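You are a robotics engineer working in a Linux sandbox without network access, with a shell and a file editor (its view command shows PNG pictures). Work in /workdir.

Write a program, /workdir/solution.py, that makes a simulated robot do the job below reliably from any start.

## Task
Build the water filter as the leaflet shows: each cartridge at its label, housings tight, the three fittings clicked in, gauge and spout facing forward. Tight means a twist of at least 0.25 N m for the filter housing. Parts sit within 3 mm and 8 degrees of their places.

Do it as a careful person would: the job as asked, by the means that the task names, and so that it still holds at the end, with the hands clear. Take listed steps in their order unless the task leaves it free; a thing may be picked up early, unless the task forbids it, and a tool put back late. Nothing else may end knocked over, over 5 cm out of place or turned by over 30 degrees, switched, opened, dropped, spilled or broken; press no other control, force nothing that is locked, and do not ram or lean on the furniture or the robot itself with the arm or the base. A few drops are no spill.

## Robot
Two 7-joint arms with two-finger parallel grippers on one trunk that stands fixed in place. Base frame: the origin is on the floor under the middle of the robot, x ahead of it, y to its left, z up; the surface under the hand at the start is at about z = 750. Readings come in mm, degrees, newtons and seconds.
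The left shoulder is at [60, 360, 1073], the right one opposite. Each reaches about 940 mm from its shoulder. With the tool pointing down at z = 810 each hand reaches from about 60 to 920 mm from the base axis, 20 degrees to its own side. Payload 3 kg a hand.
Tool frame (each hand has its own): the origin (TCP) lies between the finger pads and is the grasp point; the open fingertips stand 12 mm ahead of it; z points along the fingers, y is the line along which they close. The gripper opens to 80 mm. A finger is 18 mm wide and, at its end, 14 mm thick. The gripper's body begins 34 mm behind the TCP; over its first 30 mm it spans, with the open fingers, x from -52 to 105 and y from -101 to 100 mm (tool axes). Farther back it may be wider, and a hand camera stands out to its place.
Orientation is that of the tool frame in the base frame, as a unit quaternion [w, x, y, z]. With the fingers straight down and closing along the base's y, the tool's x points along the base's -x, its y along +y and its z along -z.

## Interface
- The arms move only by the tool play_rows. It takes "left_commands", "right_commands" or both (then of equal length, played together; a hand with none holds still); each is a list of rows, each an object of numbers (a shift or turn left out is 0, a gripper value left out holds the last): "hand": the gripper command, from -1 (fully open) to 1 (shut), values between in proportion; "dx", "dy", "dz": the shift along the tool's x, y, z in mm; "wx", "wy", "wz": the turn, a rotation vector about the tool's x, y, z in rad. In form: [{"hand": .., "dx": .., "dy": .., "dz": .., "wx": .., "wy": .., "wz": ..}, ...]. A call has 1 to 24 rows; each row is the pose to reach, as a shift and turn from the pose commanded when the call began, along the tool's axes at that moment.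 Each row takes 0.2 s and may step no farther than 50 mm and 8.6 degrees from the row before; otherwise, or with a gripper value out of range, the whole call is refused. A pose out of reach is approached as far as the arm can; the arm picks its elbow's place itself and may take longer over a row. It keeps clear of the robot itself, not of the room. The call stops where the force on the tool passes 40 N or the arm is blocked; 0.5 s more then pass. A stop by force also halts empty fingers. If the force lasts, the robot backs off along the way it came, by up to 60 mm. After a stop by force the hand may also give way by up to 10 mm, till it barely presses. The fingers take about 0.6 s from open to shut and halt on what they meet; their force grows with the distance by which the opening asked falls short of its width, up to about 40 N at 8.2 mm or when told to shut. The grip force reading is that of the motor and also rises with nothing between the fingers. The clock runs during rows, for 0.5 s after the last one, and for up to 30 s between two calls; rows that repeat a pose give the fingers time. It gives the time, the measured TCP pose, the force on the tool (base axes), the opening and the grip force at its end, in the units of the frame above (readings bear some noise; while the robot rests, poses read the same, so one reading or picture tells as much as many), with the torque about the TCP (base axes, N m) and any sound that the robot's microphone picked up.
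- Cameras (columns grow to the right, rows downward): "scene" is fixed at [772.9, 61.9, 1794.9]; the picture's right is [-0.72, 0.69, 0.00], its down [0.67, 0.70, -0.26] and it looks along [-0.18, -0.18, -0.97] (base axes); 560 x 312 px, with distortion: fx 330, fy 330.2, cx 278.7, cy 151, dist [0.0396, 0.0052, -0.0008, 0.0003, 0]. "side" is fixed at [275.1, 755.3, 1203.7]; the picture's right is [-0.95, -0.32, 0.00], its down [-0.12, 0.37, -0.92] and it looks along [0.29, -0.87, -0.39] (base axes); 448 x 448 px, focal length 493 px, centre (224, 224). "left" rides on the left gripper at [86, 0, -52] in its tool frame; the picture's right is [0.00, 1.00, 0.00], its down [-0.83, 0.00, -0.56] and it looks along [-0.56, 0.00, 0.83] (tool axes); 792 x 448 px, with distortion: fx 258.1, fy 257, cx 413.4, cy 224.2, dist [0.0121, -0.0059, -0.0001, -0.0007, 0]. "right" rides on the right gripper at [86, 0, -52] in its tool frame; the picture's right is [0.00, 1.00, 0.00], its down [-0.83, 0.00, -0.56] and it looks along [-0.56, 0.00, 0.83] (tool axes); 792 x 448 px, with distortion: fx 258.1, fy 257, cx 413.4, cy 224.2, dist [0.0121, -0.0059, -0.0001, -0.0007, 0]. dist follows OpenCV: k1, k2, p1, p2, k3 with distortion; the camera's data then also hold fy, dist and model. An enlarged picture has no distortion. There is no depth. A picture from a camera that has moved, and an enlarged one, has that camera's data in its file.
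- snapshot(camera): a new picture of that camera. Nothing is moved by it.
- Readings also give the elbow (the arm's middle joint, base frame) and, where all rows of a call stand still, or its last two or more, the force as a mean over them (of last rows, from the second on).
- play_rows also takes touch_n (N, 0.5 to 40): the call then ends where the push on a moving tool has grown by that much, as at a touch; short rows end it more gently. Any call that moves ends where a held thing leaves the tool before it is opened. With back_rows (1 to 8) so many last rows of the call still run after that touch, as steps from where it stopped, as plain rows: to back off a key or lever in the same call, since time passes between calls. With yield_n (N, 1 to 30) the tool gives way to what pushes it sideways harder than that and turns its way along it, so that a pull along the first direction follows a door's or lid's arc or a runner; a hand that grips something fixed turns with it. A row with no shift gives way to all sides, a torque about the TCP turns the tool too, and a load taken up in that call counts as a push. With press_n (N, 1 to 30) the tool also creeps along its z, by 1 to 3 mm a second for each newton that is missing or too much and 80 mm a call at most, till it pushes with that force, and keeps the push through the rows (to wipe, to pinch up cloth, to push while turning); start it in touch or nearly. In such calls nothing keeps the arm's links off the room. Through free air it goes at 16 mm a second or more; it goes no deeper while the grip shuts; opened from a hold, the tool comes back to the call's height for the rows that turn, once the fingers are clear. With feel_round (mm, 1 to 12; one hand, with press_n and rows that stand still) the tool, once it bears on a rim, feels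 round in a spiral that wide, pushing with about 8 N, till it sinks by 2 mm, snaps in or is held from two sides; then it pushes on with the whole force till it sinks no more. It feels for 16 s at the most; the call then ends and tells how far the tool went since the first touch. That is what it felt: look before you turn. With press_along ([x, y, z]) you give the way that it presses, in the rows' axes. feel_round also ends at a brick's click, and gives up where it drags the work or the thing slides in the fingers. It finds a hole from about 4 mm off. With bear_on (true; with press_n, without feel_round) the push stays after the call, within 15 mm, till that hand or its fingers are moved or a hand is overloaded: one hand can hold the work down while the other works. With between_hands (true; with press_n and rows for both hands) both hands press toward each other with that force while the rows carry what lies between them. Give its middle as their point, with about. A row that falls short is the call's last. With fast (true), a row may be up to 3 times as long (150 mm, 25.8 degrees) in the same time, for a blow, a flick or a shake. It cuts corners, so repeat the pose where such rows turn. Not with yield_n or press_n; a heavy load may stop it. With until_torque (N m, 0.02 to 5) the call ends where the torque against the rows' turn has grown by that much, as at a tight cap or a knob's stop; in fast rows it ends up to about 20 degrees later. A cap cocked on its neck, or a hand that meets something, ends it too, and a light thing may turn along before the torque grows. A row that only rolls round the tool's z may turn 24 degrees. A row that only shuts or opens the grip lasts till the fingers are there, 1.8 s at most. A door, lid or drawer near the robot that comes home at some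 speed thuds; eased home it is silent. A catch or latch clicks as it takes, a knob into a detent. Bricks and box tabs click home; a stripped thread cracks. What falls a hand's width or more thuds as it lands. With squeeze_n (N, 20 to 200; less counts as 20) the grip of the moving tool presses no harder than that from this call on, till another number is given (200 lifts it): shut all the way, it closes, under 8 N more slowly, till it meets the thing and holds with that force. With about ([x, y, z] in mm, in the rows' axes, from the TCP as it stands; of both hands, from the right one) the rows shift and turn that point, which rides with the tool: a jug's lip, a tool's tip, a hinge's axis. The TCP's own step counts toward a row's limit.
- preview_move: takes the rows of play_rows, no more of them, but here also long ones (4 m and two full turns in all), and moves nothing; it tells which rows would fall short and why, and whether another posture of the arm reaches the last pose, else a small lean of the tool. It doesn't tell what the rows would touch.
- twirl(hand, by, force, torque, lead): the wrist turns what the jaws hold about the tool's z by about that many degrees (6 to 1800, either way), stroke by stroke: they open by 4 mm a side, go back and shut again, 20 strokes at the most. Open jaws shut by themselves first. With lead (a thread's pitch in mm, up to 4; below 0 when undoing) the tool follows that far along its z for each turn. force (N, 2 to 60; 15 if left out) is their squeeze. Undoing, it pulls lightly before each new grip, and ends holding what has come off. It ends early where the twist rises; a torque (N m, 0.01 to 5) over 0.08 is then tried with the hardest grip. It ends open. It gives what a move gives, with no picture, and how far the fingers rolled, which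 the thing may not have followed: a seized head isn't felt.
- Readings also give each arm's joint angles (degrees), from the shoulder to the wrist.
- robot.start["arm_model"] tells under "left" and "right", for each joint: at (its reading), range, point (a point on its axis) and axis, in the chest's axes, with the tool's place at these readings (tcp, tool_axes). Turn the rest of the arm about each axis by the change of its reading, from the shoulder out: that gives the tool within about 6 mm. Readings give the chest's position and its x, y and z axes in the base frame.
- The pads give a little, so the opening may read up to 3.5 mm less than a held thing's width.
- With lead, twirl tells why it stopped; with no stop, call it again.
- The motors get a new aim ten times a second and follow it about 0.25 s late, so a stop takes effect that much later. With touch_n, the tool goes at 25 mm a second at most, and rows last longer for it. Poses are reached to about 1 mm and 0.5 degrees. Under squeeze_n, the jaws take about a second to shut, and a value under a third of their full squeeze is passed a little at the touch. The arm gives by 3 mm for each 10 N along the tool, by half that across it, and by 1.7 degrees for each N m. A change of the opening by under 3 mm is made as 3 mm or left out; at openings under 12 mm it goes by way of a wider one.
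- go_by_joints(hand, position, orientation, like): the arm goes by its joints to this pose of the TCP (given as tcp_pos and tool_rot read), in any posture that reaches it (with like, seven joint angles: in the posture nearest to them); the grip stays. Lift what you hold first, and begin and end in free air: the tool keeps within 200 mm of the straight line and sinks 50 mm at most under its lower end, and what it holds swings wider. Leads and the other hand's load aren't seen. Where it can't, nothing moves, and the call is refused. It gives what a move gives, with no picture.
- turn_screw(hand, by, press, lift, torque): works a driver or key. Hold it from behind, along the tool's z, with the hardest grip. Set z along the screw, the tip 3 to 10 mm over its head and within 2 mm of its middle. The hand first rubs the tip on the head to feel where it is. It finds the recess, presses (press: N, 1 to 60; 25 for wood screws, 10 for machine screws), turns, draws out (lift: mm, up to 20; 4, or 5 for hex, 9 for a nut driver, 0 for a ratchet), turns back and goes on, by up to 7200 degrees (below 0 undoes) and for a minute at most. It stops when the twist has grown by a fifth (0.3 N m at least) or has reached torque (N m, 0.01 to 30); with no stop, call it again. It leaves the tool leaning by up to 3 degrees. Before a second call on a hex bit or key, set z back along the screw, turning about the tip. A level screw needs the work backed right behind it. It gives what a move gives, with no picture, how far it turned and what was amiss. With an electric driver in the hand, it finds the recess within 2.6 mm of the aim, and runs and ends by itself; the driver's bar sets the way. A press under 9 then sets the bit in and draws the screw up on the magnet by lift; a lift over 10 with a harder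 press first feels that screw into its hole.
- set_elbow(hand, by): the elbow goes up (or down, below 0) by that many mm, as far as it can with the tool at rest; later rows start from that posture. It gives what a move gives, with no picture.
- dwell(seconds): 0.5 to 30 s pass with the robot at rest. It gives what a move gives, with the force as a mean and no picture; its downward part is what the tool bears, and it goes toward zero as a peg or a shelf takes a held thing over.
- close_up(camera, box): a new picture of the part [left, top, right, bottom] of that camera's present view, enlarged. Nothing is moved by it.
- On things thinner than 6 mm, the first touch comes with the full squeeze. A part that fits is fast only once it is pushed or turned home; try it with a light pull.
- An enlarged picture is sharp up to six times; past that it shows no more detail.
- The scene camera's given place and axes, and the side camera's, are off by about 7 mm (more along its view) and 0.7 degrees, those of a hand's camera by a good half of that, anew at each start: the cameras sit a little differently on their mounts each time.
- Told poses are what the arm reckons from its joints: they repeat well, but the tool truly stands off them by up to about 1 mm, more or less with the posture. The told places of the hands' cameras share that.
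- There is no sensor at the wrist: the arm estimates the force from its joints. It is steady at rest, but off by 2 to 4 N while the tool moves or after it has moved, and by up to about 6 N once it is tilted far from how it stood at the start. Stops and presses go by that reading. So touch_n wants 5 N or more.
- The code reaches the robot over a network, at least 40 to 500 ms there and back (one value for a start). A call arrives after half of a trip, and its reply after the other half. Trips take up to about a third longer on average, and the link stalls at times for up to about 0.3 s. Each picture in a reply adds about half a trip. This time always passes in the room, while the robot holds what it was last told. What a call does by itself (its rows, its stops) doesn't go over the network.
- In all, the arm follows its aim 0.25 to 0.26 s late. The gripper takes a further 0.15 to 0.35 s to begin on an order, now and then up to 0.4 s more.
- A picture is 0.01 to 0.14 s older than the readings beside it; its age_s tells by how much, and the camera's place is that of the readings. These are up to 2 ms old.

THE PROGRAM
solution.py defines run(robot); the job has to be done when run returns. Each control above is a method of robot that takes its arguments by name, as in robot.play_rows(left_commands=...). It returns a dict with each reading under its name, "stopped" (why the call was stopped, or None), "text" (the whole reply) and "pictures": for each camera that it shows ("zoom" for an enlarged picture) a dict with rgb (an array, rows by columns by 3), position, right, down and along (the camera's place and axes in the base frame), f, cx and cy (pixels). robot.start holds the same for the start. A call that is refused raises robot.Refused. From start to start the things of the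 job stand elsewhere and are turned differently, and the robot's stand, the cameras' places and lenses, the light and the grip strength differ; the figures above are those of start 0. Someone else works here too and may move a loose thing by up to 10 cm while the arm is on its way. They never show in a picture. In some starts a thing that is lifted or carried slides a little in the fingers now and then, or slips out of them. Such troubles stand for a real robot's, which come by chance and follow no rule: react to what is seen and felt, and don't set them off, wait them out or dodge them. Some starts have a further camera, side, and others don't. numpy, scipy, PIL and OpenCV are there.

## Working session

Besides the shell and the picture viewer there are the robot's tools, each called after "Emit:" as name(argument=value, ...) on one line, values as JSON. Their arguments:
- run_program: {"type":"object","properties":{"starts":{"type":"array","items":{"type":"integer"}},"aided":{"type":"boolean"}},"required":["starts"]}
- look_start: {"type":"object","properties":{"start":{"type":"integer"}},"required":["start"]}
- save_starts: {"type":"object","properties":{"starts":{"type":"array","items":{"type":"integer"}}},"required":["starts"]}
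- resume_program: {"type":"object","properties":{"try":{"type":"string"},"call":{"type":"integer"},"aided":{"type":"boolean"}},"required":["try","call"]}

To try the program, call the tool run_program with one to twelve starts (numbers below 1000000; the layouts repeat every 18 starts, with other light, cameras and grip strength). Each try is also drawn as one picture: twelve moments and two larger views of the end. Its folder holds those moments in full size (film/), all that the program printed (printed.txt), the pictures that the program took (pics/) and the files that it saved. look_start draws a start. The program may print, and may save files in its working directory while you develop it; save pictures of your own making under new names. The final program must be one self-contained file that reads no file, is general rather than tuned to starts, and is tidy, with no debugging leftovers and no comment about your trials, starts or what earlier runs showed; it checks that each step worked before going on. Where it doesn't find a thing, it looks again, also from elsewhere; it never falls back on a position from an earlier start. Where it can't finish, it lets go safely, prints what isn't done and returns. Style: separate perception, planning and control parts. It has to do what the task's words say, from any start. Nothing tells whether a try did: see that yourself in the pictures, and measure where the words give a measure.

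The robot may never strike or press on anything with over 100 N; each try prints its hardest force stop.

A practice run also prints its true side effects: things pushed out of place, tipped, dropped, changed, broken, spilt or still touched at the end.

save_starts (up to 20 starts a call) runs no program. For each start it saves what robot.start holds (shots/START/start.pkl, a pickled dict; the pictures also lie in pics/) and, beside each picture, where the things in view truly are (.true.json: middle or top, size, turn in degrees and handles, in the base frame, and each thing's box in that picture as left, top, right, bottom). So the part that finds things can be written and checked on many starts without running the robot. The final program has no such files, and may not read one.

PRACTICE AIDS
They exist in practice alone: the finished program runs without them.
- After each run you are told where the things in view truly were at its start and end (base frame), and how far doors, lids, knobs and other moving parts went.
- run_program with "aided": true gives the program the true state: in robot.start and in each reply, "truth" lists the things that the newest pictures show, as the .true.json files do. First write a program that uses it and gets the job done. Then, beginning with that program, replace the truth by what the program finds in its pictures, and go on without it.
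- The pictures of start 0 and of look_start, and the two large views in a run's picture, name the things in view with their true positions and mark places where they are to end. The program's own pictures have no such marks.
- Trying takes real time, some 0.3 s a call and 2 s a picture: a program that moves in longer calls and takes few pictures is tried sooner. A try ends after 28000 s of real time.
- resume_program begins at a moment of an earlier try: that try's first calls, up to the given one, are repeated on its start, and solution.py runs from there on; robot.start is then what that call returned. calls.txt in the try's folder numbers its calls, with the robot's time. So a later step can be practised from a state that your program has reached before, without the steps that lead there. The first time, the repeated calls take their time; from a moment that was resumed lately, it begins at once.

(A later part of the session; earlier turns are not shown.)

```bash
cd /workdir; cat src/20_shapes.py; cat dev/pv.py dev/reach.py dev/plan1.py dev/lg.sh dev/sl.sh dev/ed.py
```

```text
# ======================================================================================
# The kit: what its parts look like, how they rest and where they are held
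# ======================================================================================

# A key weighs log(red, green, blue) so that it is higher inside an edge than outside.
RED, ORANGE, BRASS = np.array([(2, -2, 0), (1.6, 0, -1.6), (1, 1, -2)])
BLUE, GREEN, PALE_BLUE, BEIGE = np.array([(-2.3, 0, 2.3), (-1.6, 3.2, -1.6), (-10, 0, 10), (8, 4, -12)])
DARK, LIGHT, ANY = np.array([(-1.5, -1.5, -1.5), (1.5, 1.5, 1.5), (0, 0, 0)])

Edges = namedtuple("Edges", "points tangents inwards keys")


class Shape:
    """The edges that a rigid thing shows, drawn in its own frame."""

    def __init__(self, clear=False, chrome=False):
        self.clear, self.chrome = clear, chrome
        self.likely = 0.2 if clear else 0.3  # the least score that it gets where it really is
        self.fixed = np.zeros((0, 6, 3))  # point, tangent, inward, key, two face normals
        self.round = np.zeros((0, 4, 3))  # axis point, tangent, radius, key
        self.solids = []

    def _add(self, pose, points, tangents, inwards, key, face, other_face):
        rows = np.stack(np.broadcast_arrays(points, tangents, inwards, key, face, other_face), 1)
        rows[:, [1, 2, 4, 5]] = rows[:, [1, 2, 4, 5]] @ pose[:3, :3].T
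        rows[:, 0] = carry(pose, points)
        self.fixed = np.concatenate([self.fixed, rows])
        return self

    @staticmethod
    def _hoop(z, radius):
        out = circle(int(14 + 1.2 * radius))
        return out * radius + z * Z, np.cross(Z, out), out

    def rim(self, z, radius, key, facing, pose=SAME):
        """The end of a cylinder, where it stands out against the background."""
        points, tangents, out = self._hoop(z, radius)
        return self._add(pose, points, tangents, -out - facing * Z, key, out, facing * Z)

    def bevel(self, z, radius, size, key):
        """The top of a cylinder with its edge bevelled."""
        for height, reach, lower in ((z - size, radius, True), (z, radius - size, False)):
            points, tangents, out = self._hoop(height, reach)
            self._add(SAME, points, tangents, -out - Z, key, unit(out + Z), out if lower else Z)
        return self

    def disc(self, z, radius, key, facing, pose=SAME):
        """A round patch or hole in an end face."""
        points, tangents, out = self._hoop(z, radius)
        return self._add(pose, points, tangents, -out, key, facing * Z, 0 * Z)

    def band(self, z, radius, key, toward, pose=SAME):
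        """A change of colour round a cylinder's wall."""
        points, tangents, out = self._hoop(z, radius)
        return self._add(pose, points, tangents, toward * Z, key, out, 0 * Z)

    def rectangle(self, middle, half_x, half_y, key, step):
        for along, out, length, reach in ((X, Y, half_x, half_y), (Y, X, half_y, half_x)):
            ticks = np.linspace(-length, length, int(2 * length / step) + 2)[1:-1, None]
            for side in (out, -out):
                self._add(shift(middle), ticks * along + side * reach, along, -side, key, Z, 0 * Z)
        return self

    def tube(self, path, radius, key):
        rows = np.broadcast_arrays(path, unit(np.gradient(path, axis=0)), radius, key)
        self.round = np.concatenate([self.round, np.stack(rows, 1)])
        return self

    def wall(self, low, high, radius, key, pose=SAME):
        heights = np.linspace(low, high, int((high - low) / 4) + 4)[1:-1, None]
        self.solids.append(Rod(low * Z, high * Z, radius).at(pose))
        return self.tube(carry(pose, heights * Z), radius, key)

    def add(self, other, pose):
        """Take in another shape that has this pose in the own frame."""
        fixed, tubes = other.fixed.copy(), other.round.copy()
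        for rows, vectors in ((fixed, [1, 2, 4, 5]), (tubes, [1])):
            rows[:, 0], rows[:, vectors] = carry(pose, rows[:, 0]), rows[:, vectors] @ pose[:3, :3].T
        self.fixed, self.round = np.concatenate([self.fixed, fixed]), np.concatenate([self.round, tubes])
        self.solids += [solid.at(pose) for solid in other.solids]
        return self

    def edges(self, pose, eye, blockers=()):
        """The edges in sight of the eye when the thing has this pose."""
        local_eye = carry(inverse(pose), eye)
        sight = unit(local_eye - self.fixed[:, 0])
        facing = np.einsum("nfk,nk->nf", self.fixed[:, 4:], sight) > 0.12
        rows = [self.fixed[facing[:, 0] ^ facing[:, 1], :4]]
        middle, tangent, radius, key = self.round.transpose(1, 0, 2)
        sight = local_eye - middle
        sight -= tangent * (sight * tangent).sum(1, keepdims=True)
        near = np.minimum(radius / (norm(sight, axis=1, keepdims=True) + 1e-9), 1)
        aside = np.cross(tangent, unit(sight)) * np.sqrt(1 - near ** 2)
        for out in (near * unit(sight) + aside, near * unit(sight) - aside):
            rows.append(np.stack([middle + radius * out, tangent, -out, key], 1)[near[:, 0] < 0.7])
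        rows = np.concatenate(rows)
        for solid in () if self.clear else self.solids:
            rows = rows[~solid.hides(rows[:, 0], local_eye)]
        rows[:, :3] = rows[:, :3] @ pose[:3, :3].T
        rows[:, 0] += place(pose)
        for solid in blockers:
            rows = rows[~solid.hides(rows[:, 0], eye)]
        return Edges(*rows.transpose(1, 0, 2))


# The board's frame lies in the middle of its top; x points away from its front edge.
TABLE_HEIGHT, BOARD_THICKNESS = 750, 5
TABLE_FRONT, TABLE_LEFT = -190, 380
BOARD = Shape().rectangle(0 * Z, 170, 350, DARK, 14)
RAILS = [np.array([-95, y, 0]) for y in (85, 0, -85)]
HOLDERS = {"gauge": np.array([-125, 255, 0]), "connector": np.array([-120, 175, 0]),
           "spout": np.array([-70, -235, 0])}
HOLDER = Shape().wall(0, 13, 10, ANY).disc(13, 10, LIGHT, 1).disc(13, 5.5, DARK, 1)

# The base's frame lies on its top under the middle spigot; the labels are on its -x side.
BASE_HEIGHT = 26
SEATS = [np.array([0, y, 0]) for y in (85, 0, -85)]
LABELS = [seat + (-53.8, 27.3, 0.3) for seat in SEATS]
PORTS = {"gauge": np.array([19.9, 140.2, 0]), "connector": np.array([-34.1, 140.2, 0]),
         "spout": np.array([-34.1, -140.2, 0])}


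def base_shape(rough):
    shape = Shape()
    for label in LABELS:
        shape.rectangle(label, 7.2, 7.2, ANY, 2.2)
    for port in map(shift, PORTS.values()):
        shape.wall(0, 14, 9.8, DARK, port).rim(0.3, 9.9, DARK, -1, port)
        shape.rim(13.5, 10, DARK, 1, port).disc(13.4, 5, DARK, 1, port)
    if rough:
        return shape.rectangle((-15, 0, -4), 58.5, 160, LIGHT, 8)
    for seat in map(shift, SEATS):
        shape.wall(2, 13, 23.5, ANY, seat).wall(15, 27, 7, ANY, seat)
    return shape


def cartridge_shape(key):
    shape = Shape().wall(4.8, 71.6, 19.95, key)
    for end, band, facing in ((0, 4.7, -1), (76.3, 71.7, 1)):
        shape.band(band, 20, key, -facing).disc(end, 19.85, key, facing)
        shape.disc(end - facing, 7.4, DARK, facing)
    shape.solids = [Rod(0.5 * Z, 75.5 * Z, 20)]
    return shape


def housing_shape():
    collar = 0.8 * PALE_BLUE + 0.4 * LIGHT
    shape = Shape(clear=True).wall(0, 12.3, 28.9, PALE_BLUE).wall(12.3, 94, 27.3, PALE_BLUE)
    shape.rim(0, 28.7, PALE_BLUE, -1).rim(12.3, 28.8, collar, 1).disc(12.7, 24.3, -collar, 1)
    return shape.bevel(95, 27.1, 2.3, PALE_BLUE)


def connector_shape():
    shape = Shape().wall(0, 12, 5, ORANGE).wall(12, 15, 8.5, ORANGE).wall(15, 31, 8, ORANGE)
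    shape.wall(31, 46, 5.1, ORANGE).rim(0.3, 4.6, ORANGE, -1).rim(12, 8.5, ORANGE, -1)
    return shape.rim(31, 8, ORANGE, 1).rim(46, 4.4, ORANGE, 1)


def gauge_shape():
    dial = shift(0, 0, 43.5) @ turn(Y, -90)
    shape = Shape().wall(0, 12, 5, BRASS).wall(12, 16, 8.5, BRASS).wall(16, 25, 5, BRASS)
    shape.rim(0.3, 4.6, BRASS, -1).rim(12, 8.5, BRASS, -1).rim(16, 8.5, BRASS, 1)
    shape.wall(-8, 8, 19, DARK, dial).rim(-7, 18.9, DARK, -1, dial).rim(7, 18.9, DARK, 1, dial)
    return shape.disc(8.5, 17.3, LIGHT, 1, dial)


def spout_shape():
    bends = np.array([(0, 45), (0, 60), (0, 75), (-1, 88), (-3.9, 99.2), (-10.2, 107.3), (-20.1, 112.7),
                      (-32, 114), (-44.4, 112.5), (-54, 105.5), (-57.3, 94), (-57.5, 80)])
    path = np.insert(CubicSpline(range(12), bends)(np.linspace(0, 11, 34)), 1, 0, axis=1)
    shape = Shape(chrome=True).tube(path, 5, ANY).wall(17, 43.5, 7.55, ANY).disc(43.5, 7.55, ANY, 1)
    shape.rim(78, 5, ANY, -1, shift(-57.5, 0, 0))
    shape.solids += [Rod(a, b, 5) for a, b in itertools.pairwise(path[::3])] + [Rod(0 * Z, 17 * Z, 7)]
    return shape


BASE, ROUGH_BASE = base_shape(False), base_shape(True)
RING = Shape().tube(26.3 * circle(40), 2.2, RED)
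CAP = Shape().wall(0, 11, 23, BLUE).rim(0.3, 23, BLUE, -1).bevel(12.2, 23, 1.6, BLUE)

import sys,glob,pickle,time,types,os
import numpy as np,cv2
sys.path.insert(0,'/workdir/dev')
from mont import mont
np.set_printoptions(precision=2,suppress=True,linewidth=200)
exec(''.join(open(f).read() for f in sorted(glob.glob('/workdir/src/*.py'))))
STARTS=[18,20,21,22,23,25,28,33]
def load(s):
    D=pickle.load(open(f'/workdir/data/{s}.pkl','rb'))
    for v in D['views']:
        T=shift(v['p']);T[:3,:3]=v['R'];v['tool']=T
    b=np.mean([t['centre'] for t in D['truth'] if 'ring' in t['name']],0)+[95,0,0]; b[2]=755
    D['board']=b
    return D
def draw(view,items,k=1):
    im=np.clip((np.exp(view.tones[0])-.12)*95,0,255).astype(np.uint8)
    if k!=1: im=cv2.resize(im,None,fx=k,fy=k,interpolation=cv2.INTER_CUBIC)
    for shape,pose in items:
        if pose is None: continue
        e=shape.edges(pose,view.eye,view.blockers)
        for u in (view.project(e.points)[0]+.5)*k-.5:
            if np.all(abs(u)<5000): cv2.circle(im,(int(u[0]*16),int(u[1]*16)),20,(255,255,0),-1,cv2.LINE_AA,4)
    return im
def show(ims,cols=3,scale=.64): mont(ims,'/workdir/pics/a.png',cols,scale,True)
def truth_of(D,kind):
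    return [t for t in D['truth'] if {'cap':'end cap'}.get(kind.name,kind.name) in t['name']]
def cmp(D,part,off=0):
    t=min(truth_of(D,part.kind),key=lambda t:norm(part.middle-t['centre']))
    return t,part.middle-off-t['centre']
KN={k.name:k for k in KINDS}
_T={}
def tape(run):
    if run not in _T: _T[run]=pickle.load(open(glob.glob(f'/workdir/runs/{run}*/tape.pkl')[0],'rb'))
    return _T[run]
def full(v,T):
    if isinstance(v,list): return [full(x,T) for x in v]
    if not isinstance(v,tuple): return v
    if v[0]=='view':
        p=list(T['tape'][v[1]][2]['pictures'].values())[0]
        w=View(dict(p,rgb=cv2.imdecode(p['rgb'],1)),v[2],SAME,[Rod(*b) for b in v[4]]);w.camera=v[3];w.eye=place(v[3]);return w
    if v[0]=='kind': return KN[v[1]]
    if v[0]=='part': return Part(KN[v[1]],*v[2:])
    if v[0]=='rod': return Rod(*v[1:])
    if v[0]=='match': return Match(*v[1:])
    if v[0]=='bench': return Bench(*v[1:])
    if v[0]=='shape':
        s=Shape(v[1],v[2]);s.fixed,s.round,s.solids=v[3].astype(float),v[4].astype(float),[Rod(*b) for b in v[5]];return s
def fits(run,name=None,ns=None):
    T=tape(run)
    for f in T['fits']:
        if (name is None or f['name'] in name) and (ns is None or f['n'] in ns):
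            yield types.SimpleNamespace(name=f['name'],n=f['n'],args=full(f['args'],T),result=full(f['result'],T),truth=f['truth'],run=run)
def true_mid(f,kind,near):
    c=[t for t in f.truth if {'cap':'end cap'}.get(kind.name,kind.name) in t['name']]
    return np.array(min(c,key=lambda t:norm(near-t['centre']))['centre']) if c else np.full(3,np.nan)
def picture(f,before=False):
    a=f.args
    if f.name=='look_closely': return draw(a[1][0],[(a[0].kind.shape,a[0].pose if before else f.result.pose)])
    if f.name=='look_at_held': return draw(a[-1],[(a[0].shape,a[-1].tool@(a[1] if before else f.result.pose))])
    if f.name in('look_at_seated','look_at_facing'): return draw(a[2],[(a[0].shape,a[1] if before else f.result.pose)])
    if f.name=='locate': return draw(a[3],[(a[0],a[1] if before else f.result.pose)])
import io as _io
class _U(pickle.Unpickler):
    def persistent_load(s, i): return KN[i]
def _unplain(v, memo):
    if isinstance(v, tuple) and v and isinstance(v[0], str) and v[0] == '@':
        if v[2] not in memo: memo[v[2]] = globals()[v[1]](**{a: _unplain(b, memo) for a, b in v[3].items()})
        return memo[v[2]]
    if isinstance(v, (list, tuple)): return type(v)(_unplain(x, memo) for x in v)
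    if isinstance(v, dict): return {a: _unplain(b, memo) for a, b in v.items()}
    return v
def state(run,n):
    T=tape(run);n=max(k for k in T['states'] if k<=n)
    st=_U(_io.BytesIO(T['states'][n])).load();j=_unplain(st['job'],{})
    pl=Planner({s:np.add(T['start']['chest position'],T['start']['arm_model'][s]['point'][0]) for s in SIDES});pl.shunned=st['shunned']
    return j['world'],pl
"""reach.py KIND SEATED : which dropped poses have a grasp"""
from plan1 import *
def setup(s,kind,seated):
    bench,loose=world(s); steps=leaflet_steps(CARTRIDGES); w=World(bench,steps,loose)
    goals=w.goals[:3+seated]
    for g in goals:
        g.state=DONE; w.loose.remove(next(p for p in w.loose if p.kind is g.kind))
    kind=kind or w.goals[3+seated].kind
    w.loose.remove(next(p for p in w.loose if p.kind is kind))
    return w,kind
def samples(w,kind,rest,n,rng,box=((-130,260),(-190,330))):
    rel=Relief(w.bench.solids(w.parts()));out=[]
    top=np.full(Relief.CELLS,750,'f4');pts=np.vstack([s.skin(2.5) for s in w.bench.solids(w.parts())]);np.maximum.at(top,rel.cells(pts),pts[:,2])
    while len(out)<n:
        spot=carry(w.bench.board,[rng.uniform(*box[0]),rng.uniform(*box[1]),0])
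        p=Part(kind,w.bench.resting(kind,rest,spot,rng.uniform(0,360)))
        o=p.outline
        if (o[:,2]+1>=top[rel.cells(o)]).all(): out.append(p)
    return out,rel
def plot(w,parts,cols,k=1.1):
    im=np.full((int(470*k),int(700*k),3),40,np.uint8);B=inverse(w.bench.board)
    px=lambda p:(int((360-carry(B,p)[1])*k),int((290-carry(B,p)[0])*k))
    for s in w.bench.solids(w.parts())[1:]:
        for p in s.skin(5): cv2.circle(im,px(p),0,(130,130,130))
    for p,c in zip(parts,cols):
        h=p.kind.size*.12*p.pose[:3,2];cv2.line(im,px(p.middle-h),px(p.middle+h),c,2) if not abs(p.pose[2,2])>.8 else cv2.circle(im,px(p.middle),3,c,-1)
    return im
if __name__=='__main__':
    ims=[];P=Planner(SH)
    for s,seated in ((0,0),(0,2),(4,0),(4,2)):
        w,kind=setup(s,None,seated);rng=np.random.default_rng(1)
        parts,rel=samples(w,kind,kind.rests[1],250,rng);t0=time.time()
        ok=np.array([P.rate(kind,p.pose,rel)[0].min() for p in parts])
        print(s,seated,np.isfinite(ok).mean(),time.time()-t0)
        ims.append(plot(w,parts,[(0,200,0) if c<8 else (220,220,0) if c<99 else (255,40,40) for c in ok]))
    show(ims,2,1)
from pv import *
from truths import truth
SH={'left':np.array([60,360,1073.]),'right':np.array([60,-360,1073.])}
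def world(s,flip=0):
    t=truth(s); b=np.mean([x['centre'] for x in t if 'ring' in x['name']],0)+[95,0,0]; b[2]=755
    bench=Bench(shift(b),shift(b+[66,0,26])); parts=[]
    for k in KINDS:
        for x in t:
            if {'cap':'end cap','ring':'sealing ring'}.get(k.name,k.name) in x['name']:
                c=np.array(x['centre'])
                if x['tilt']>45: pose=bench.resting(k,k.rests[1],c,x['yaw']+180*flip)
                elif k is SPOUT: pose=shift(b+HOLDERS['spout']+[0,0,1])
                else: R=turn(Y,x['tilt'] if x['tilt']>3 else 0); pose=shift(c)@R@shift(-k.middle)
                parts.append(Part(k,pose))
    return bench,parts
def lean(T): return f"{angle_between(T[:3,2],-Z):.0f}"
if __name__=='__main__':
  for s in map(int,sys.argv[2:]):
    bench,loose=world(s,int(sys.argv[1])); P=Planner(SH); placed=[]; t0=time.time(); out=[]
    for step in leaflet_steps(CARTRIDGES):
        step=list(step); n=0
        while step and n<12:
            n+=1
            for g in step:
                ms=[P.next_move(p,g,bench,[o for o in loose+placed if o is not p]) for p in loose if p.kind is g.kind]
                m=min(ms,key=lambda m:m.cost)
                if np.isfinite(m.cost): break
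            else: out.append(f'FAIL {g.kind.name} {[place(p.pose)-place(bench.board) for p in loose if p.kind is g.kind]}'); break
            txt=f"{m.part.kind.name[:3]}{m.side[0].upper()}{m.cost:.0f}"+(f"[s{m.grasp.slant} {lean(m.pick)}>{lean(m.drop)}]" if m.grasp.slant or m.cost>5 else '')
            if m.goal: loose.remove(m.part); placed.append(Part(g.kind,g.pose(bench.base,g.home))); step.remove(g)
            else: m.part.pose=m.drop@inverse(m.grasp.pose); txt+=f"@{'up' if m.part.upright else 'ly'}({m.part.middle[0]-bench.board[0,3]:.0f},{m.part.middle[1]-bench.board[1,3]:.0f})"
            out.append(txt)
    print(s,place(bench.board)[:2],*out,f'{time.time()-t0:.0f}s',flush=True)
#!/bin/bash
# lg.sh RUN CALL before after [width]
f=$(ls -d /workdir/runs/$1*)/log.txt; n=$(grep -n "#$2 " $f | head -1 | cut -d: -f1)
sed -n "$((n-$3)),$((n+$4))p" $f | sed 's/^ *//; s/ T\[[^]]*\]//; s/{.touch_n.: 8}/touch/; s/stopped in row//; s/(left hand): the force//; s/(right hand): the force//; s/{.camera.*//' | grep -v '^park\|^sight_base\|^locate(' | cut -c1-${5:-200}
#!/bin/bash
# sl.sh RUN lines [width]
sed -n $2p $(ls -d /workdir/runs/$1*)/log.txt | sed 's/^ *//; s/{.touch_n.: 8}/touch/; s/stopped in row//; s/(left hand): the force//; s/(right hand): the force//; s/{.camera.*//; s/{.press_n.*]}//' | grep -v '^park\|^sight_base\|^locate(\|in_reach\|preview\|= True\|^aim(\|^pick_up(\|^sight_target\|^choose_move\|^= Move\|^look_closely' | cut -c1-${3:-210}
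def ed(f,*pairs):
    p='/workdir/src/'+f;s=open(p).read()
    for a,b in zip(pairs[::2],pairs[1::2]):
        assert s.count(a)==1,(f,s.count(a),a[:80]);s=s.replace(a,b)
    open(p,'w').write(s)
def fn(f,name,new):
    """replace a def (function or method) by name"""
    import re
    p='/workdir/src/'+f;s=open(p).read()
    m=list(re.finditer(rf'^( *)def {name}\(',s,re.M));assert len(m)==1,(name,len(m));m=m[0]
    e=re.search(rf'\n+(?= {{0,{len(m[1])}}}[^ \n)])|\n*\Z',s[m.end():])
    open(p,'w').write(s[:m.start()]+new.strip('\n')+s[m.end()+e.start():] if new else s[:m.start()]+s[m.end()+e.end():])
```

```bash
cd /workdir; ls runs | grep 028; bash dev/lg.sh 028_start66 124 22 6; echo ------; bash dev/lg.sh 028_start69 573 26 6
```

```text
028_start66
028_start67
028_start68
028_start69
028_start70
028_start71
028_start82
028_start83
028_start84
028_start85
028_start87
028_start89
choose_move()
in_reach(left)
#114 t241 r 16r dx443.94 dy184.89 dz-226.28 wx0.06 wy0.01 wz1.21  -> [430.5, -378.3, 1079.4] F[-1.0, 0.3, 0.5] w49.5 
#115 t241 preview_move 'every row is in reach' 
= True
in_reach(left)
#116 t241 preview_move 'every row is in reach' 
= True
= Move(mineral[811.4, 360.4, 793.2] z[0.0, 0.0, 1.0] yaw-0 s0.73 left cost3.0 slant15 w39 pick[811.4 360.4 816.0 z[0.259, -0.0, -0.966] yaw180.0] drop[756.0 -19.5 856.3 z[0.223, -0.127, -0.967] yaw149
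carry_out(Move(mineral[811.4, 360.4, 793.2] z[0.0, 0.0, 1.0] yaw-0 s0.73 left cost3.0 slant15 w39 pick[811.4 360.4 816.0 z[0.259, -0.0, -0.966] yaw180.0] drop[756.0 -19.5 856.3 z[0.223, -0.127, -0.967
aim(left, Move(mineral[811.4, 360.4, 793.2] z[0.0, 0.0, 1.0] yaw-0 s0.73 left cost3.0 slant15 w39 pick[811.4 360.4 816.0 z[0.259, -0.0, -0.966] yaw180.0] drop[756.0 -19.5 856.3 z[0.223, -0.127, -0.967
#117 t246 l 10r dx-371.63 dy-88.98 dz186.33 wy-0.26  -> [801.2, 291.0, 895.3] F[-2.3, 0.6, -1.0] w48.6 
#118 t248 l 1r hand-0.45  -> [801.3, 290.7, 894.3] F[-2.4, 0.9, -1.0] w57.6 
#119 close_up pic36 
#120 t250 l 2r dx-0.07 dy70.15 dz0.29  -> [801.7, 361.3, 894.4] F[-2.2, 0.0, -1.9] w57.6 
#121 close_up pic37 
look_closely(mineral[811.4, 360.4, 793.2] z[0.0, 0.0, 1.0] yaw-0 s0.73)
= mineral[811.1, 359.5, 793.7] z[-0.0, -0.0, 1.0] yaw0 s0.90
= [811.1 359.5 816.5 z[0.261, 0.003, -0.965] yaw179.9]
pick_up(left, Move(mineral[811.1, 359.5, 793.7] z[-0.0, -0.0, 1.0] yaw0 s0.73 left cost3.0 slant15 w39 pick[811.4 360.4 816.0 z[0.259, -0.0, -0.966] yaw180.0] drop[756.0 -19.5 856.3 z[0.223, -0.127, -
#122 t252 l 1r dx0.49 dy-1.14  -> [801.4, 359.6, 894.1] F[-2.1, 0.6, -1.3] w57.6 
#123 t256 l 20r dx11.60 dy0.01 dz77.65 touch -> [803.0, 360.0, 844.1] F[-2.4, 0.2, 0.9] w57.6 STOP  13 
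#124 t258 l 9r dx0.22 dy0.05 dz28.70 touch -> [802.4, 360.2, 844.1] F[-1.2, 0.1, -1.6] w57.6 STOP  3  
PRINT Setback: the fingers met something beside the mineral.
make_safe()
#125 t260 l 6r dx-26.16 dy0.43 dz-97.23  -> [801.8, 360.2, 944.6] F[-2.1, 2.6, -1.4] w57.6 
#126 t263 l 10r dx325.20 dy20.40 dz-227.29 wy0.26  -> [428.5, 379.8, 1077.7] F[-1.3, 1.2, -2.1] w57.6 
survey()
overview(left)
------
#559 t1141 l 1r hand0.30  -> [496.5, 228.7, 869.2] F[1.8, -0.9, -1.0] w28.2 
#560 close_up pic111 
#561 t1143 l 2r dx0.21 dy-70.31 dz-0.08  -> [557.5, 193.1, 869.2] F[1.4, -0.2, -0.6] w28.2 
#562 close_up pic112 
look_closely(connector[540.0, 164.9, 763.2] z[0.5, 0.87, -0.03] yaw-120 s1.00)
= connector[541.2, 164.7, 763.5] z[0.5, 0.87, -0.04] yaw-120 s0.79
= [544.8 171.1 770.7 z[-0.364, -0.637, -0.679] yaw-119.8]
pick_up(left, Move(connector[541.2, 164.7, 763.5] z[0.5, 0.87, -0.04] yaw-120 s1.00 left cost9.3 slant45 w15.5 pick[543.6 171.2 770.4 z[-0.364, -0.634, -0.682] yaw-119.9] drop[616.4 109.2 813.0 z[0.61
#563 t1145 l 1r dx-0.70 dy-1.06 dz-0.25 wy0.00  -> [559.1, 193.1, 869.2] F[1.0, -0.4, -0.8] w28.2 
#564 t1151 l 23r dx-55.13 dy0.09 dz81.13 touch -> [547.3, 174.2, 774.0] F[2.2, -0.9, -0.2] w28.2 
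#565 t1152 l 4r dx-0.09 dy-0.14 dz4.82 touch -> [545.2, 171.0, 770.2] F[1.8, -0.8, -0.5] w28.2 
#566 t1154 l 1r hand1.00  -> [545.4, 171.1, 770.4] F[1.9, -0.6, 0.0] w15.0 
#567 t1155 l 4r dx11.83 dy0.26 dz-10.81 touch -> [545.6, 171.0, 786.3] F[2.1, -1.1, -0.8] w15.0 
set_down(left, [623.0 105.4 783.0 z[-0.003, 0.0, 1.0] yaw-30.1], Goal(connector y140 open 0))
sight_target(left, [623.0 105.4 783.0 z[-0.003, 0.0, 1.0] yaw-30.1], Goal(connector y140 open 0))
#568 t1161 l 23r dx116.97 dy-112.78 dz-83.62 wx0.01 wy-1.16 wz1.66  -> [635.4, 100.3, 928.8] F[1.2, 0.8, -0.7] w15.0 
#569 t1162 l 2r dx-4.02 dy-1.14 dz3.70 wx-0.03 wy-0.04 wz0.09  -> [639.6, 96.2, 930.2] F[0.6, 0.5, 0.9] w15.0 
#570 close_up pic113 
look_at_held(connector, [15.7 0.0 26.4 z[-0.705, -0.005, -0.71] yaw179.9], [544.8 171.1 770.7 z[-0.364, -0.637, -0.679] yaw-119.8])
= [15.7 0.0 26.4 z[-0.705, -0.005, -0.71] yaw179.9] s0.53
#571 close_up pic114 
= [657.3 -35.0 781.4 z[-0.003, 0.003, 1.0] yaw-0.1] s0.64
= [623.5 105.2 782.9 z[-0.003, 0.003, 1.0] yaw-30.1]
#572 t1165 l 2r dx17.39 dy0.19 dz-17.63  -> [618.0, 109.3, 929.1] F[1.3, 0.2, -0.8] w15.0 
#573 t1170 l 23r dx77.91 dy0.58 dz78.14 touch -> [618.7, 109.1, 838.6] F[1.5, 0.3, 0.3] w15.0  left hand out of reach, approached as far as the arm can: row 20 (row 20: joint 6 at its end (1 is at the
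PRINT Setback: the left arm fell short of its aim.
make_safe()
put_back(left)
set_down(left, [529.8 144.8 764.3 z[0.496, 0.867, -0.039] yaw-119.9])
sight_target(left, [529.8 144.8 764.3 z[0.496, 0.867, -0.039] yaw-119.9], None)
#574 t1175 l 23r dx95.04 dy39.88 dz-32.10 wx0.07 wy1.15 wz-1.67  -> [560.8, 189.0, 795.1] F[1.7, -1.8, -0.6] w14.7 
```

```bash
cd /workdir; bash dev/lg.sh 028_start87 684 50 6; echo ------; bash dev/lg.sh 028_start89 159 22 6
```

```text
#653 close_up pic126 
= [658.7 -33.4 781.4 z[0.0, -0.007, 1.0] yaw-0.3] s0.74
= [623.9 -173.4 782.4 z[0.0, -0.007, 1.0] yaw-0.3]
#654 t1332 r 2r dx25.55 dy-0.33 dz0.08 wz0.00  -> [619.9, -173.7, 925.9] F[0.3, 1.4, 0.8] w9.2 
#655 t1335 r 11r dx-0.31 dy0.06 dz37.45 touch -> [620.4, -173.5, 888.7] F[1.1, 1.0, 1.2] w9.2 
face_forward(right, [623.9 -173.4 782.4 z[0.0, -0.007, 1.0] yaw-0.3])
#656 close_up pic127 
look_at_facing(spout, [623.9 -173.4 776.6 z[0.0, -0.007, 1.0] yaw-0.3])
= [623.9 -173.7 780.5 z[-0.001, -0.014, 1.0] yaw-1.8] s0.42
push_down()
#657 t1337 r 2r dz2.00  -> [620.5, -173.6, 888.5] F[0.2, 0.5, 5.6] w9.2 
#658 t1338 r 2r dz2.00  -> [620.7, -173.6, 888.2] F[-1.2, 0.2, 9.4] w9.2 
#659 t1340 r 2r dz2.00  -> [621.0, -173.6, 887.8] F[-1.5, 0.0, 11.7] w9.2 
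#660 t1342 r 2r dz2.00  -> [620.5, -174.1, 879.9] F[0.7, 2.2, 1.1] w9.2 
#661 t1343 r 2r dz2.00  -> [620.6, -173.7, 878.2] F[1.0, 0.6, 1.0] w9.2 
#662 t1344 r 2r dz2.00  -> [620.8, -173.7, 878.1] F[0.1, 0.5, 5.1] w9.2 
#663 t1346 r 2r dz2.00  -> [621.0, -173.6, 878.0] F[-0.6, 0.3, 7.5] w9.2 
#664 t1347 r 2r dz2.00  -> [621.0, -173.7, 878.0] F[-0.6, 0.7, 11.3] w9.2 
#665 t1348 r 2r dz2.00  -> [621.3, -173.4, 878.1] F[-1.2, 0.8, 15.1] w9.2 
#666 t1350 r 1r dy0.01 dz-7.29  -> [620.7, -173.8, 878.2] F[1.6, 1.9, 1.7] w9.2 
#667 t1352 r 6r dx0.18 dy-0.14 dz-7.40 touch -> [620.8, -173.6, 885.0] F[1.5, 2.7, 1.0] w9.2 
sight_target(right, [623.9 -173.4 782.4 z[0.0, -0.007, 1.0] yaw-0.3], Goal(spout y-140 open 0))
#668 t1354 r 6r dx-24.84 dy0.36 dz-40.41 wy0.00  -> [644.9, -173.9, 925.3] F[-1.4, 2.3, 0.8] w9.2 
#669 close_up pic128 
look_at_held(spout, [-3.5 -0.6 112.5 z[0.002, -0.006, -1.0] yaw179.6], [515.8 -269.1 854.5 z[-0.004, -0.002, -1.0] yaw-179.9])
= [-3.5 -0.6 112.5 z[0.002, -0.006, -1.0] yaw179.6] s0.36
#670 close_up pic129 
= [658.4 -33.3 781.7 z[-0.0, -0.008, 1.0] yaw-0.3] s0.72
= [623.6 -173.3 782.6 z[-0.0, -0.008, 1.0] yaw-0.3]
#671 t1357 r 2r dx25.16 dy0.09 dz0.67  -> [619.6, -173.5, 925.2] F[0.1, 0.7, 0.8] w9.2 
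#672 t1360 r 11r dx-0.27 dz36.57 touch -> [620.0, -173.0, 889.0] F[-0.6, 2.0, 3.1] w9.2 
face_forward(right, [623.6 -173.3 782.6 z[-0.0, -0.008, 1.0] yaw-0.3])
#673 close_up pic130 
look_at_facing(spout, [623.6 -173.3 776.9 z[-0.0, -0.008, 1.0] yaw-0.3])
= [623.6 -173.4 781.8 z[-0.001, -0.01, 1.0] yaw-1.3] s0.47
push_down()
#674 t1362 r 2r dx-0.01 dy0.00 dz2.00  -> [620.4, -173.3, 888.1] F[-0.1, 1.5, 5.9] w9.2 
#675 t1364 r 2r dx-0.01 dy0.00 dz2.00  -> [620.7, -173.4, 885.5] F[1.8, 1.1, 3.2] w9.2 
#676 t1365 r 2r dx-0.01 dy0.00 dz2.00  -> [620.4, -172.9, 882.7] F[0.2, 0.5, 2.6] w9.2 
#677 t1366 r 2r dx-0.01 dy0.00 dz2.00  -> [620.7, -173.5, 880.3] F[-0.6, 0.7, 2.2] w9.2 
#678 t1368 r 2r dx-0.01 dy0.00 dz2.00  -> [620.6, -173.4, 878.9] F[-0.6, 0.3, 2.0] w9.2 
#679 t1369 r 2r dx-0.01 dy0.00 dz2.00  -> [621.1, -173.2, 878.0] F[-1.7, -0.8, 6.3] w9.2 
#680 t1370 r 2r dx-0.01 dy0.00 dz2.00  -> [621.2, -173.1, 877.9] F[-1.8, -1.1, 10.9] w9.2 
#681 t1372 r 2r dx-0.01 dy0.00 dz2.00  -> [621.2, -173.1, 877.8] F[-1.5, -0.8, 12.3] w9.2 
#682 t1373 r 2r dx-0.01 dy0.00 dz2.00  -> [621.3, -172.8, 877.7] F[-2.4, -1.6, 16.0] w9.2 
#683 t1374 r 1r dx0.04 dy-0.01 dz-6.98  -> [621.0, -173.0, 878.0] F[0.6, -0.5, 4.4] w9.2 
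#684 t1376 r 6r dx0.07 dy0.06 dz-7.40 touch -> [620.1, -173.5, 884.8] F[0.1, 1.3, 0.0] w9.2 
PRINT Setback: the spout does not go into its place.
make_safe()
put_back(right)
set_down(right, [519.4 -269.3 755.4 z[0.004, 0.002, 1.0] yaw0.1])
sight_target(right, [519.4 -269.3 755.4 z[0.004, 0.002, 1.0] yaw0.1], None)
#685 t1379 r 9r dx78.49 dy-96.04 dz-14.59 wx0.01 wz-0.00  -> [539.8, -267.6, 899.4] F[-0.3, 2.6, 0.6] w9.2 
------
= [656.8 65.9 794.8 z[-0.004, 0.003, 1.0] yaw0.2] s0.89
STATE 150 t266 done 5
choose_move()
in_reach(left)
#151 t266 preview_move 'every row is in reach' 
= True
in_reach(left)
#152 t266 preview_move 'every row is in reach' 
= True
= Move(sediment[853.4, 182.0, 788.2] z[0.0, 0.0, 1.0] yaw0 s0.59 left cost2.9 slant15 w39 pick[853.4 182.0 811.0 z[0.255, -0.045, -0.966] yaw170.1] drop[656.9 151.2 856.1 z[0.128, -0.222, -0.967] yaw1
carry_out(Move(sediment[853.4, 182.0, 788.2] z[0.0, 0.0, 1.0] yaw0 s0.59 left cost2.9 slant15 w39 pick[853.4 182.0 811.0 z[0.255, -0.045, -0.966] yaw170.1] drop[656.9 151.2 856.1 z[0.128, -0.222, -0.9
aim(left, Move(sediment[853.4, 182.0, 788.2] z[0.0, 0.0, 1.0] yaw0 s0.59 left cost2.9 slant15 w39 pick[853.4 182.0 811.0 z[0.255, -0.045, -0.966] yaw170.1] drop[656.9 151.2 856.1 z[0.128, -0.222, -0.9
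#153 t270 l 7r dx-35.49 dy270.91 dz30.42 wx-0.07 wy-0.26 wz-0.52  -> [857.3, 252.0, 890.2] F[0.7, -1.7, 1.0] w58.5 
#154 close_up pic48 
#155 t272 l 2r dx0.08 dy-70.14 dz0.17  -> [845.1, 182.9, 888.7] F[0.5, -1.3, 0.8] w58.5 
#156 close_up pic49 
look_closely(sediment[853.4, 182.0, 788.2] z[0.0, 0.0, 1.0] yaw0 s0.59)
= sediment[853.5, 181.1, 788.1] z[-0.0, 0.0, 1.0] yaw0 s0.73
= [853.5 181.1 810.9 z[0.257, -0.046, -0.965] yaw170.1]
pick_up(left, Move(sediment[853.5, 181.1, 788.1] z[-0.0, 0.0, 1.0] yaw0 s0.59 left cost2.9 slant15 w39 pick[853.4 182.0 811.0 z[0.255, -0.045, -0.966] yaw170.1] drop[656.9 151.2 856.1 z[0.128, -0.222,
#157 t273 l 1r dx0.16 dy-0.93 dz0.69  -> [845.0, 182.1, 888.8] F[-0.5, -1.8, 1.1] w58.5 
#158 t278 l 20r dx11.63 dy-0.05 dz77.49 touch -> [853.4, 180.4, 810.9] F[-1.0, -0.5, 2.5] w58.5 
#159 t280 l 1r hand1.00  -> [853.4, 180.4, 811.1] F[-1.0, -0.3, 2.6] w0.0 
PRINT Setback: the fingers did not close on the sediment.
make_safe()
#160 t281 l 1r hand0.70  -> [853.4, 180.4, 811.1] F[-1.0, -0.4, 2.6] w12.1 
#161 t283 l 7r dx-35.15 dy-0.08 dz-129.21  -> [853.8, 179.7, 943.8] F[0.8, 0.3, 2.2] w12.1 
#162 t287 l 12r dx399.25 dy122.66 dz-250.18 wx-0.02 wy0.27 wz-0.17  -> [430.6, 378.3, 1080.3] F[0.1, -2.4, 1.8] w12.1 
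survey()
```

```bash
cd /workdir; bash dev/lg.sh 028_start87 640 40 24 180 | grep -v "^in_reach\|= True"; echo ...; bash dev/lg.sh 028_start87 700 0 200 150 | grep -v "^in_reach\|= True\|preview\|snapshot\|close_up" | tail -50
```

```text
#622 t1285 l 21r dx18.59 dy-144.59 dz-363.11 wx-0.55 wy0.65 wz-1.32  -> [431.1, 379.8, 1080.0] F[0.1, -0.2, 0.3] w28.1 
#623 t1285 preview_move 'every row is in reach' 
#624 t1285 preview_move 'every row is in reach' 
= Move(spout[492.0, -270.2, 815.0] z[0.0, 0.0, 1.0] yaw2 s0.52 right cost1.4 slant0 w9.5 pick[515.0 -269.4 855.0 z[0.0, 0.0, -1.0] yaw-178.1] drop[617.4 -174.0 880.8 z[-0.001, 0.00
carry_out(Move(spout[492.0, -270.2, 815.0] z[0.0, 0.0, 1.0] yaw2 s0.52 right cost1.4 slant0 w9.5 pick[515.0 -269.4 855.0 z[0.0, 0.0, -1.0] yaw-178.1] drop[617.4 -174.0 880.8 z[-0.0
aim(right, Move(spout[492.0, -270.2, 815.0] z[0.0, 0.0, 1.0] yaw2 s0.52 right cost1.4 slant0 w9.5 pick[515.0 -269.4 855.0 z[0.0, 0.0, -1.0] yaw-178.1] drop[617.4 -174.0 880.8 z[-0.
#625 t1288 r 4r dx-87.28 dy40.67 dz144.39 wz-0.03  -> [516.8, -339.0, 935.6] F[-0.4, 1.7, 1.8] w63.7 
#626 t1289 r 1r hand0.35  -> [517.0, -339.2, 933.9] F[0.2, 1.4, 1.5] w25.7 
#627 close_up pic120 
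#628 t1291 r 2r dx-0.12 dy69.53  -> [514.4, -269.7, 934.5] F[0.3, 1.0, 0.8] w25.7 
#629 close_up pic121 
look_closely(spout[492.0, -270.2, 815.0] z[0.0, 0.0, 1.0] yaw2 s0.52)
= spout[492.6, -269.3, 814.5] z[0.0, 0.0, 1.0] yaw0 s0.60
= [515.8 -269.1 854.5 z[-0.004, -0.002, -1.0] yaw-179.9]
pick_up(right, Move(spout[492.6, -269.3, 814.5] z[0.0, 0.0, 1.0] yaw0 s0.52 right cost1.4 slant0 w9.5 pick[515.0 -269.4 855.0 z[0.0, 0.0, -1.0] yaw-178.1] drop[617.4 -174.0 880.8 z
#630 t1293 r 1r dx-1.03 dy0.27 dz0.24 wz0.03  -> [515.3, -269.8, 934.7] F[-0.3, 0.6, 1.5] w25.7 
#631 t1298 r 20r dx-0.25 dy0.01 dz80.38 touch -> [515.9, -270.0, 853.8] F[0.9, 1.3, 2.5] w25.7 
#632 t1300 r 1r hand1.00  -> [516.0, -270.0, 854.0] F[0.2, 1.2, 2.5] w9.2 
#633 t1302 r 4r dx-0.18 dy-0.23 dz-16.01 touch -> [515.2, -270.3, 869.8] F[0.4, 2.1, 0.9] w9.2 
set_down(right, [621.3 -173.6 781.8 z[0.001, -0.004, 1.0] yaw-0.2], Goal(spout y-140 open 0))
sight_target(right, [621.3 -173.6 781.8 z[0.001, -0.004, 1.0] yaw-0.2], Goal(spout y-140 open 0))
#634 t1304 r 9r dx-126.58 dy95.68 dz-43.44 wx-0.01 wz0.00  -> [642.6, -173.8, 911.5] F[-1.9, 0.6, 1.1] w9.2 
#635 close_up pic122 
look_at_held(spout, [-3.8 0.0 98.9 z[0.002, -0.006, -1.0] yaw179.9], [515.8 -269.1 854.5 z[-0.004, -0.002, -1.0] yaw-179.9])
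= [-3.5 -0.6 112.5 z[0.002, -0.006, -1.0] yaw179.6] s0.44
#636 close_up pic123 
= [658.6 -33.0 781.1 z[0.001, -0.006, 1.0] yaw-0.0] s0.73
= [624.4 -173.2 782.2 z[0.001, -0.006, 1.0] yaw-0.0]
#637 t1307 r 2r dx21.61 dy0.73 dz0.33  -> [620.7, -173.8, 911.6] F[1.5, 2.6, 0.9] w9.2 
#638 t1310 r 8r dx-0.14 dy0.17 dz23.27 touch -> [620.9, -173.0, 892.7] F[1.2, 0.7, 1.7] w9.2 STOP  8 
face_forward(right, [624.4 -173.2 782.2 z[0.001, -0.006, 1.0] yaw-0.0])
#639 close_up pic124 
look_at_facing(spout, [624.4 -173.2 780.6 z[0.001, -0.006, 1.0] yaw-0.0])
= [624.3 -173.9 782.7 z[-0.001, -0.003, 1.0] yaw-2.2] s0.25
push_down()
#640 t1312 r 2r dx-0.00 dz2.00  -> [621.0, -173.0, 892.6] F[0.2, 0.3, 5.8] w9.2 
#641 t1314 r 2r dx-0.00 dz2.00  -> [621.3, -172.8, 892.6] F[-0.9, -0.1, 9.9] w9.2 
#642 t1315 r 2r dx-0.00 dz2.00  -> [621.1, -172.8, 892.6] F[-0.7, -0.2, 13.9] w9.2 
#643 t1316 r 2r dx-0.00 dz2.00  -> [621.2, -172.5, 892.7] F[-1.4, 0.1, 16.7] w9.2 
#644 t1318 r 2r dx-0.00 dz2.00  -> [621.7, -172.2, 892.7] F[-2.1, -0.3, 21.0] w9.2 
#645 t1319 r 2r dx-0.00 dz2.00  -> [622.2, -172.2, 892.5] F[-2.0, 0.0, 23.9] w9.2 
#646 t1320 r 2r dx-0.00 dz2.00  -> [622.6, -171.9, 892.7] F[-2.3, -0.1, 28.0] w9.2 
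#647 t1322 r 2r dx-0.00 dz2.00  -> [622.9, -171.9, 892.7] F[-1.9, 0.0, 31.3] w9.2 
#648 t1323 r 2r dx-0.00 dz2.00  -> [624.3, -171.9, 890.0] F[-1.3, 0.4, 30.1] w9.2 
#649 t1324 r 1r dx0.03 dy0.03 dz-15.16  -> [620.7, -173.7, 889.2] F[0.3, 2.2, -0.3] w9.2 
#650 t1326 r 6r dx0.60 dy-0.58 dz-7.40 wy0.01 touch -> [620.0, -173.8, 896.8] F[0.7, 1.5, -0.2] w9.2 
sight_target(right, [624.4 -173.2 782.2 z[0.001, -0.006, 1.0] yaw-0.0], Goal(spout y-140 open 0))
#651 t1329 r 6r dx-25.39 dy0.68 dz-28.88  -> [646.0, -173.3, 926.0] F[-0.1, 1.5, 1.1] w9.2 
#652 close_up pic125 
look_at_held(spout, [-3.5 -0.6 112.5 z[0.002, -0.006, -1.0] yaw179.6], [515.8 -269.1 854.5 z[-0.004, -0.002, -1.0] yaw-179.9])
= [-3.5 -0.6 112.5 z[0.002, -0.006, -1.0] yaw179.6] s0.33
#653 close_up pic126 
= [658.7 -33.4 781.4 z[0.0, -0.007, 1.0] yaw-0.3] s0.74
= [623.9 -173.4 782.4 z[0.0, -0.007, 1.0] yaw-0.3]
#654 t1332 r 2r dx25.55 dy-0.33 dz0.08 wz0.00  -> [619.9, -173.7, 925.9] F[0.3, 1.4, 0.8] w9.2 
#655 t1335 r 11r dx-0.31 dy0.06 dz37.45 touch -> [620.4, -173.5, 888.7] F[1.1, 1.0, 1.2] w9.2 
face_forward(right, [623.9 -173.4 782.4 z[0.0, -0.007, 1.0] yaw-0.3])
#656 close_up pic127 
...
spout[491.7, -269.3, 815.0] z[0.0, 0.0, 1.0] yaw2 s0.47 cpu3
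find_parts(spout, True)
= 
spout[491.7, -269.4, 815.0] z[0.0, 0.0, 1.0] yaw2 s0.47
spout[650.1, -171.3, 766.4] z[0.94, 0.03, 0.33] yaw-94 s0.33 cpu68
= None cpu81
= None cpu82
STATE 705 t1410 done 14
choose_move()
= Move(spout[491.7, -269.4, 815.0] z[0.0, 0.0, 1.0] yaw2 s0.47 right cost2.6 slant0 w9.5 pick[514.7 -268.8 855.0 z[0.0, 0.0, -1.0] yaw1.6] drop[619.6 
carry_out(Move(spout[491.7, -269.4, 815.0] z[0.0, 0.0, 1.0] yaw2 s0.47 right cost2.6 slant0 w9.5 pick[514.7 -268.8 855.0 z[0.0, 0.0, -1.0] yaw1.6] dro
aim(right, Move(spout[491.7, -269.4, 815.0] z[0.0, 0.0, 1.0] yaw2 s0.47 right cost2.6 slant0 w9.5 pick[514.7 -268.8 855.0 z[0.0, 0.0, -1.0] yaw1.6] dr
#708 t1449 r 23r dx104.13 dy-25.05 dz61.63 wz-2.96  -> [536.0, -204.2, 947.4] F[-0.1, 1.5, 2.3] w26.4 
#709 t1451 r 6r dx-21.44 dy9.46 dz13.34 wz-0.64  -> [512.8, -199.2, 934.2] F[1.0, 0.9, 2.1] w26.4 
#711 t1453 r 2r dx-0.20 dy70.03 dz-0.21  -> [514.4, -269.2, 934.0] F[1.0, 1.5, 1.9] w26.4 
look_closely(spout[491.7, -269.4, 815.0] z[0.0, 0.0, 1.0] yaw2 s0.47)
= spout[492.5, -268.7, 814.9] z[-0.0, 0.01, 1.0] yaw1 s0.56
= [515.4 -267.9 855.0 z[0.002, -0.013, -1.0] yaw0.7]
pick_up(right, Move(spout[492.5, -268.7, 814.9] z[-0.0, 0.01, 1.0] yaw1 s0.47 right cost2.6 slant0 w9.5 pick[514.7 -268.8 855.0 z[0.0, 0.0, -1.0] yaw1
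#713 t1455 r 1r dx0.69 dy-1.32 dz0.37 wx-0.02 wz0.02  -> [515.8, -268.5, 934.0] F[-0.6, 2.3, 2.0] w26.4 
#714 t1460 r 20r dx-0.32 dy-0.78 dz79.44 touch -> [515.3, -268.6, 854.6] F[0.5, 0.8, 2.0] w26.4 
#715 t1462 r 1r hand1.00  -> [515.3, -268.6, 854.7] F[0.3, 1.0, 2.1] w9.2 
#716 t1463 r 4r dx0.09 dy0.31 dz-16.07 touch -> [515.2, -268.3, 870.7] F[0.3, 1.3, 0.6] w9.2 
set_down(right, [623.6 -173.3 782.6 z[-0.0, -0.008, 1.0] yaw-0.3], Goal(spout y-140 open 0))
sight_target(right, [623.6 -173.3 782.6 z[-0.0, -0.008, 1.0] yaw-0.3], Goal(spout y-140 open 0))
#717 t1466 r 8r dx80.72 dy-92.17 dz-42.95 wx0.02 wz0.02  -> [595.3, -174.9, 912.2] F[-0.4, 1.8, 1.9] w9.2 
look_at_held(spout, [3.7 0.0 99.1 z[0.002, -0.001, -1.0] yaw0.1], [515.4 -267.9 855.0 z[0.002, -0.013, -1.0] yaw0.7])
= [3.7 0.0 99.1 z[0.002, -0.001, -1.0] yaw0.1] s0.60
= [658.2 -33.3 781.8 z[-0.0, -0.008, 1.0] yaw-0.2] s0.67
= [623.5 -173.4 782.7 z[-0.0, -0.008, 1.0] yaw-0.2]
#720 t1469 r 2r dx24.63 dy0.01 dz0.18  -> [619.3, -175.4, 912.1] F[-0.8, 0.9, 1.7] w9.2 
#721 t1472 r 11r dx-0.06 dy0.11 dz37.03 touch -> [619.2, -174.7, 881.2] F[-1.0, 0.9, 2.7] w9.2 STOP  11 (right hand): the forc
face_forward(right, [623.5 -173.4 782.7 z[-0.0, -0.008, 1.0] yaw-0.2])
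look_at_facing(spout, [623.5 -173.4 782.5 z[-0.0, -0.008, 1.0] yaw-0.2])
= [623.4 -173.5 783.2 z[-0.001, -0.004, 1.0] yaw-1.4] s0.43
push_down()
#723 t1474 r 2r dy0.01 dz2.00  -> [619.2, -174.6, 881.1] F[-1.5, 0.6, 6.5] w9.2 
#724 t1476 r 2r dy0.01 dz2.00  -> [619.5, -174.4, 881.0] F[-2.4, 0.4, 10.6] w9.2 
#725 t1477 r 2r dy0.01 dz2.00  -> [620.2, -174.7, 880.9] F[-4.2, 1.2, 15.3] w9.2 
#726 t1479 r 2r dy0.01 dz2.00  -> [620.8, -174.0, 879.9] F[-0.6, 2.6, 17.0] w9.2  heard: snap
#727 t1480 r 1r dy-0.03 dz-6.78  -> [620.7, -174.1, 879.9] F[5.1, 5.2, 0.9] w9.2 
let_go(right, Goal(spout y-140 open 0))
#728 t1482 r 1r hand0.35  -> [620.7, -174.0, 879.8] F[-0.9, 2.5, 2.4] w26.4 
#729 t1484 r 3r dx0.20 dy-0.20 dz-34.51  -> [618.9, -174.8, 913.8] F[0.6, 2.2, 0.7] w26.4 
make_safe()
#730 t1485 r 2r dx-0.52 dy0.13 dz-30.21  -> [619.3, -175.5, 944.8] F[0.9, 2.3, 1.2] w26.4 
#731 t1490 r 23r dx-172.40 dy189.15 dz-126.37 wx-0.01 wy0.01 wz2.88  -> [444.7, -365.3, 1068.9] F[1.0, 1.7, 0.9] w26.4 
#732 t1492 r 3r dx18.56 dy-11.66 dz-10.80 wz0.25  -> [430.1, -381.1, 1079.4] F[0.6, 2.0, 1.6] w26.4 
make_safe()
PRINT The water filter is built.
```

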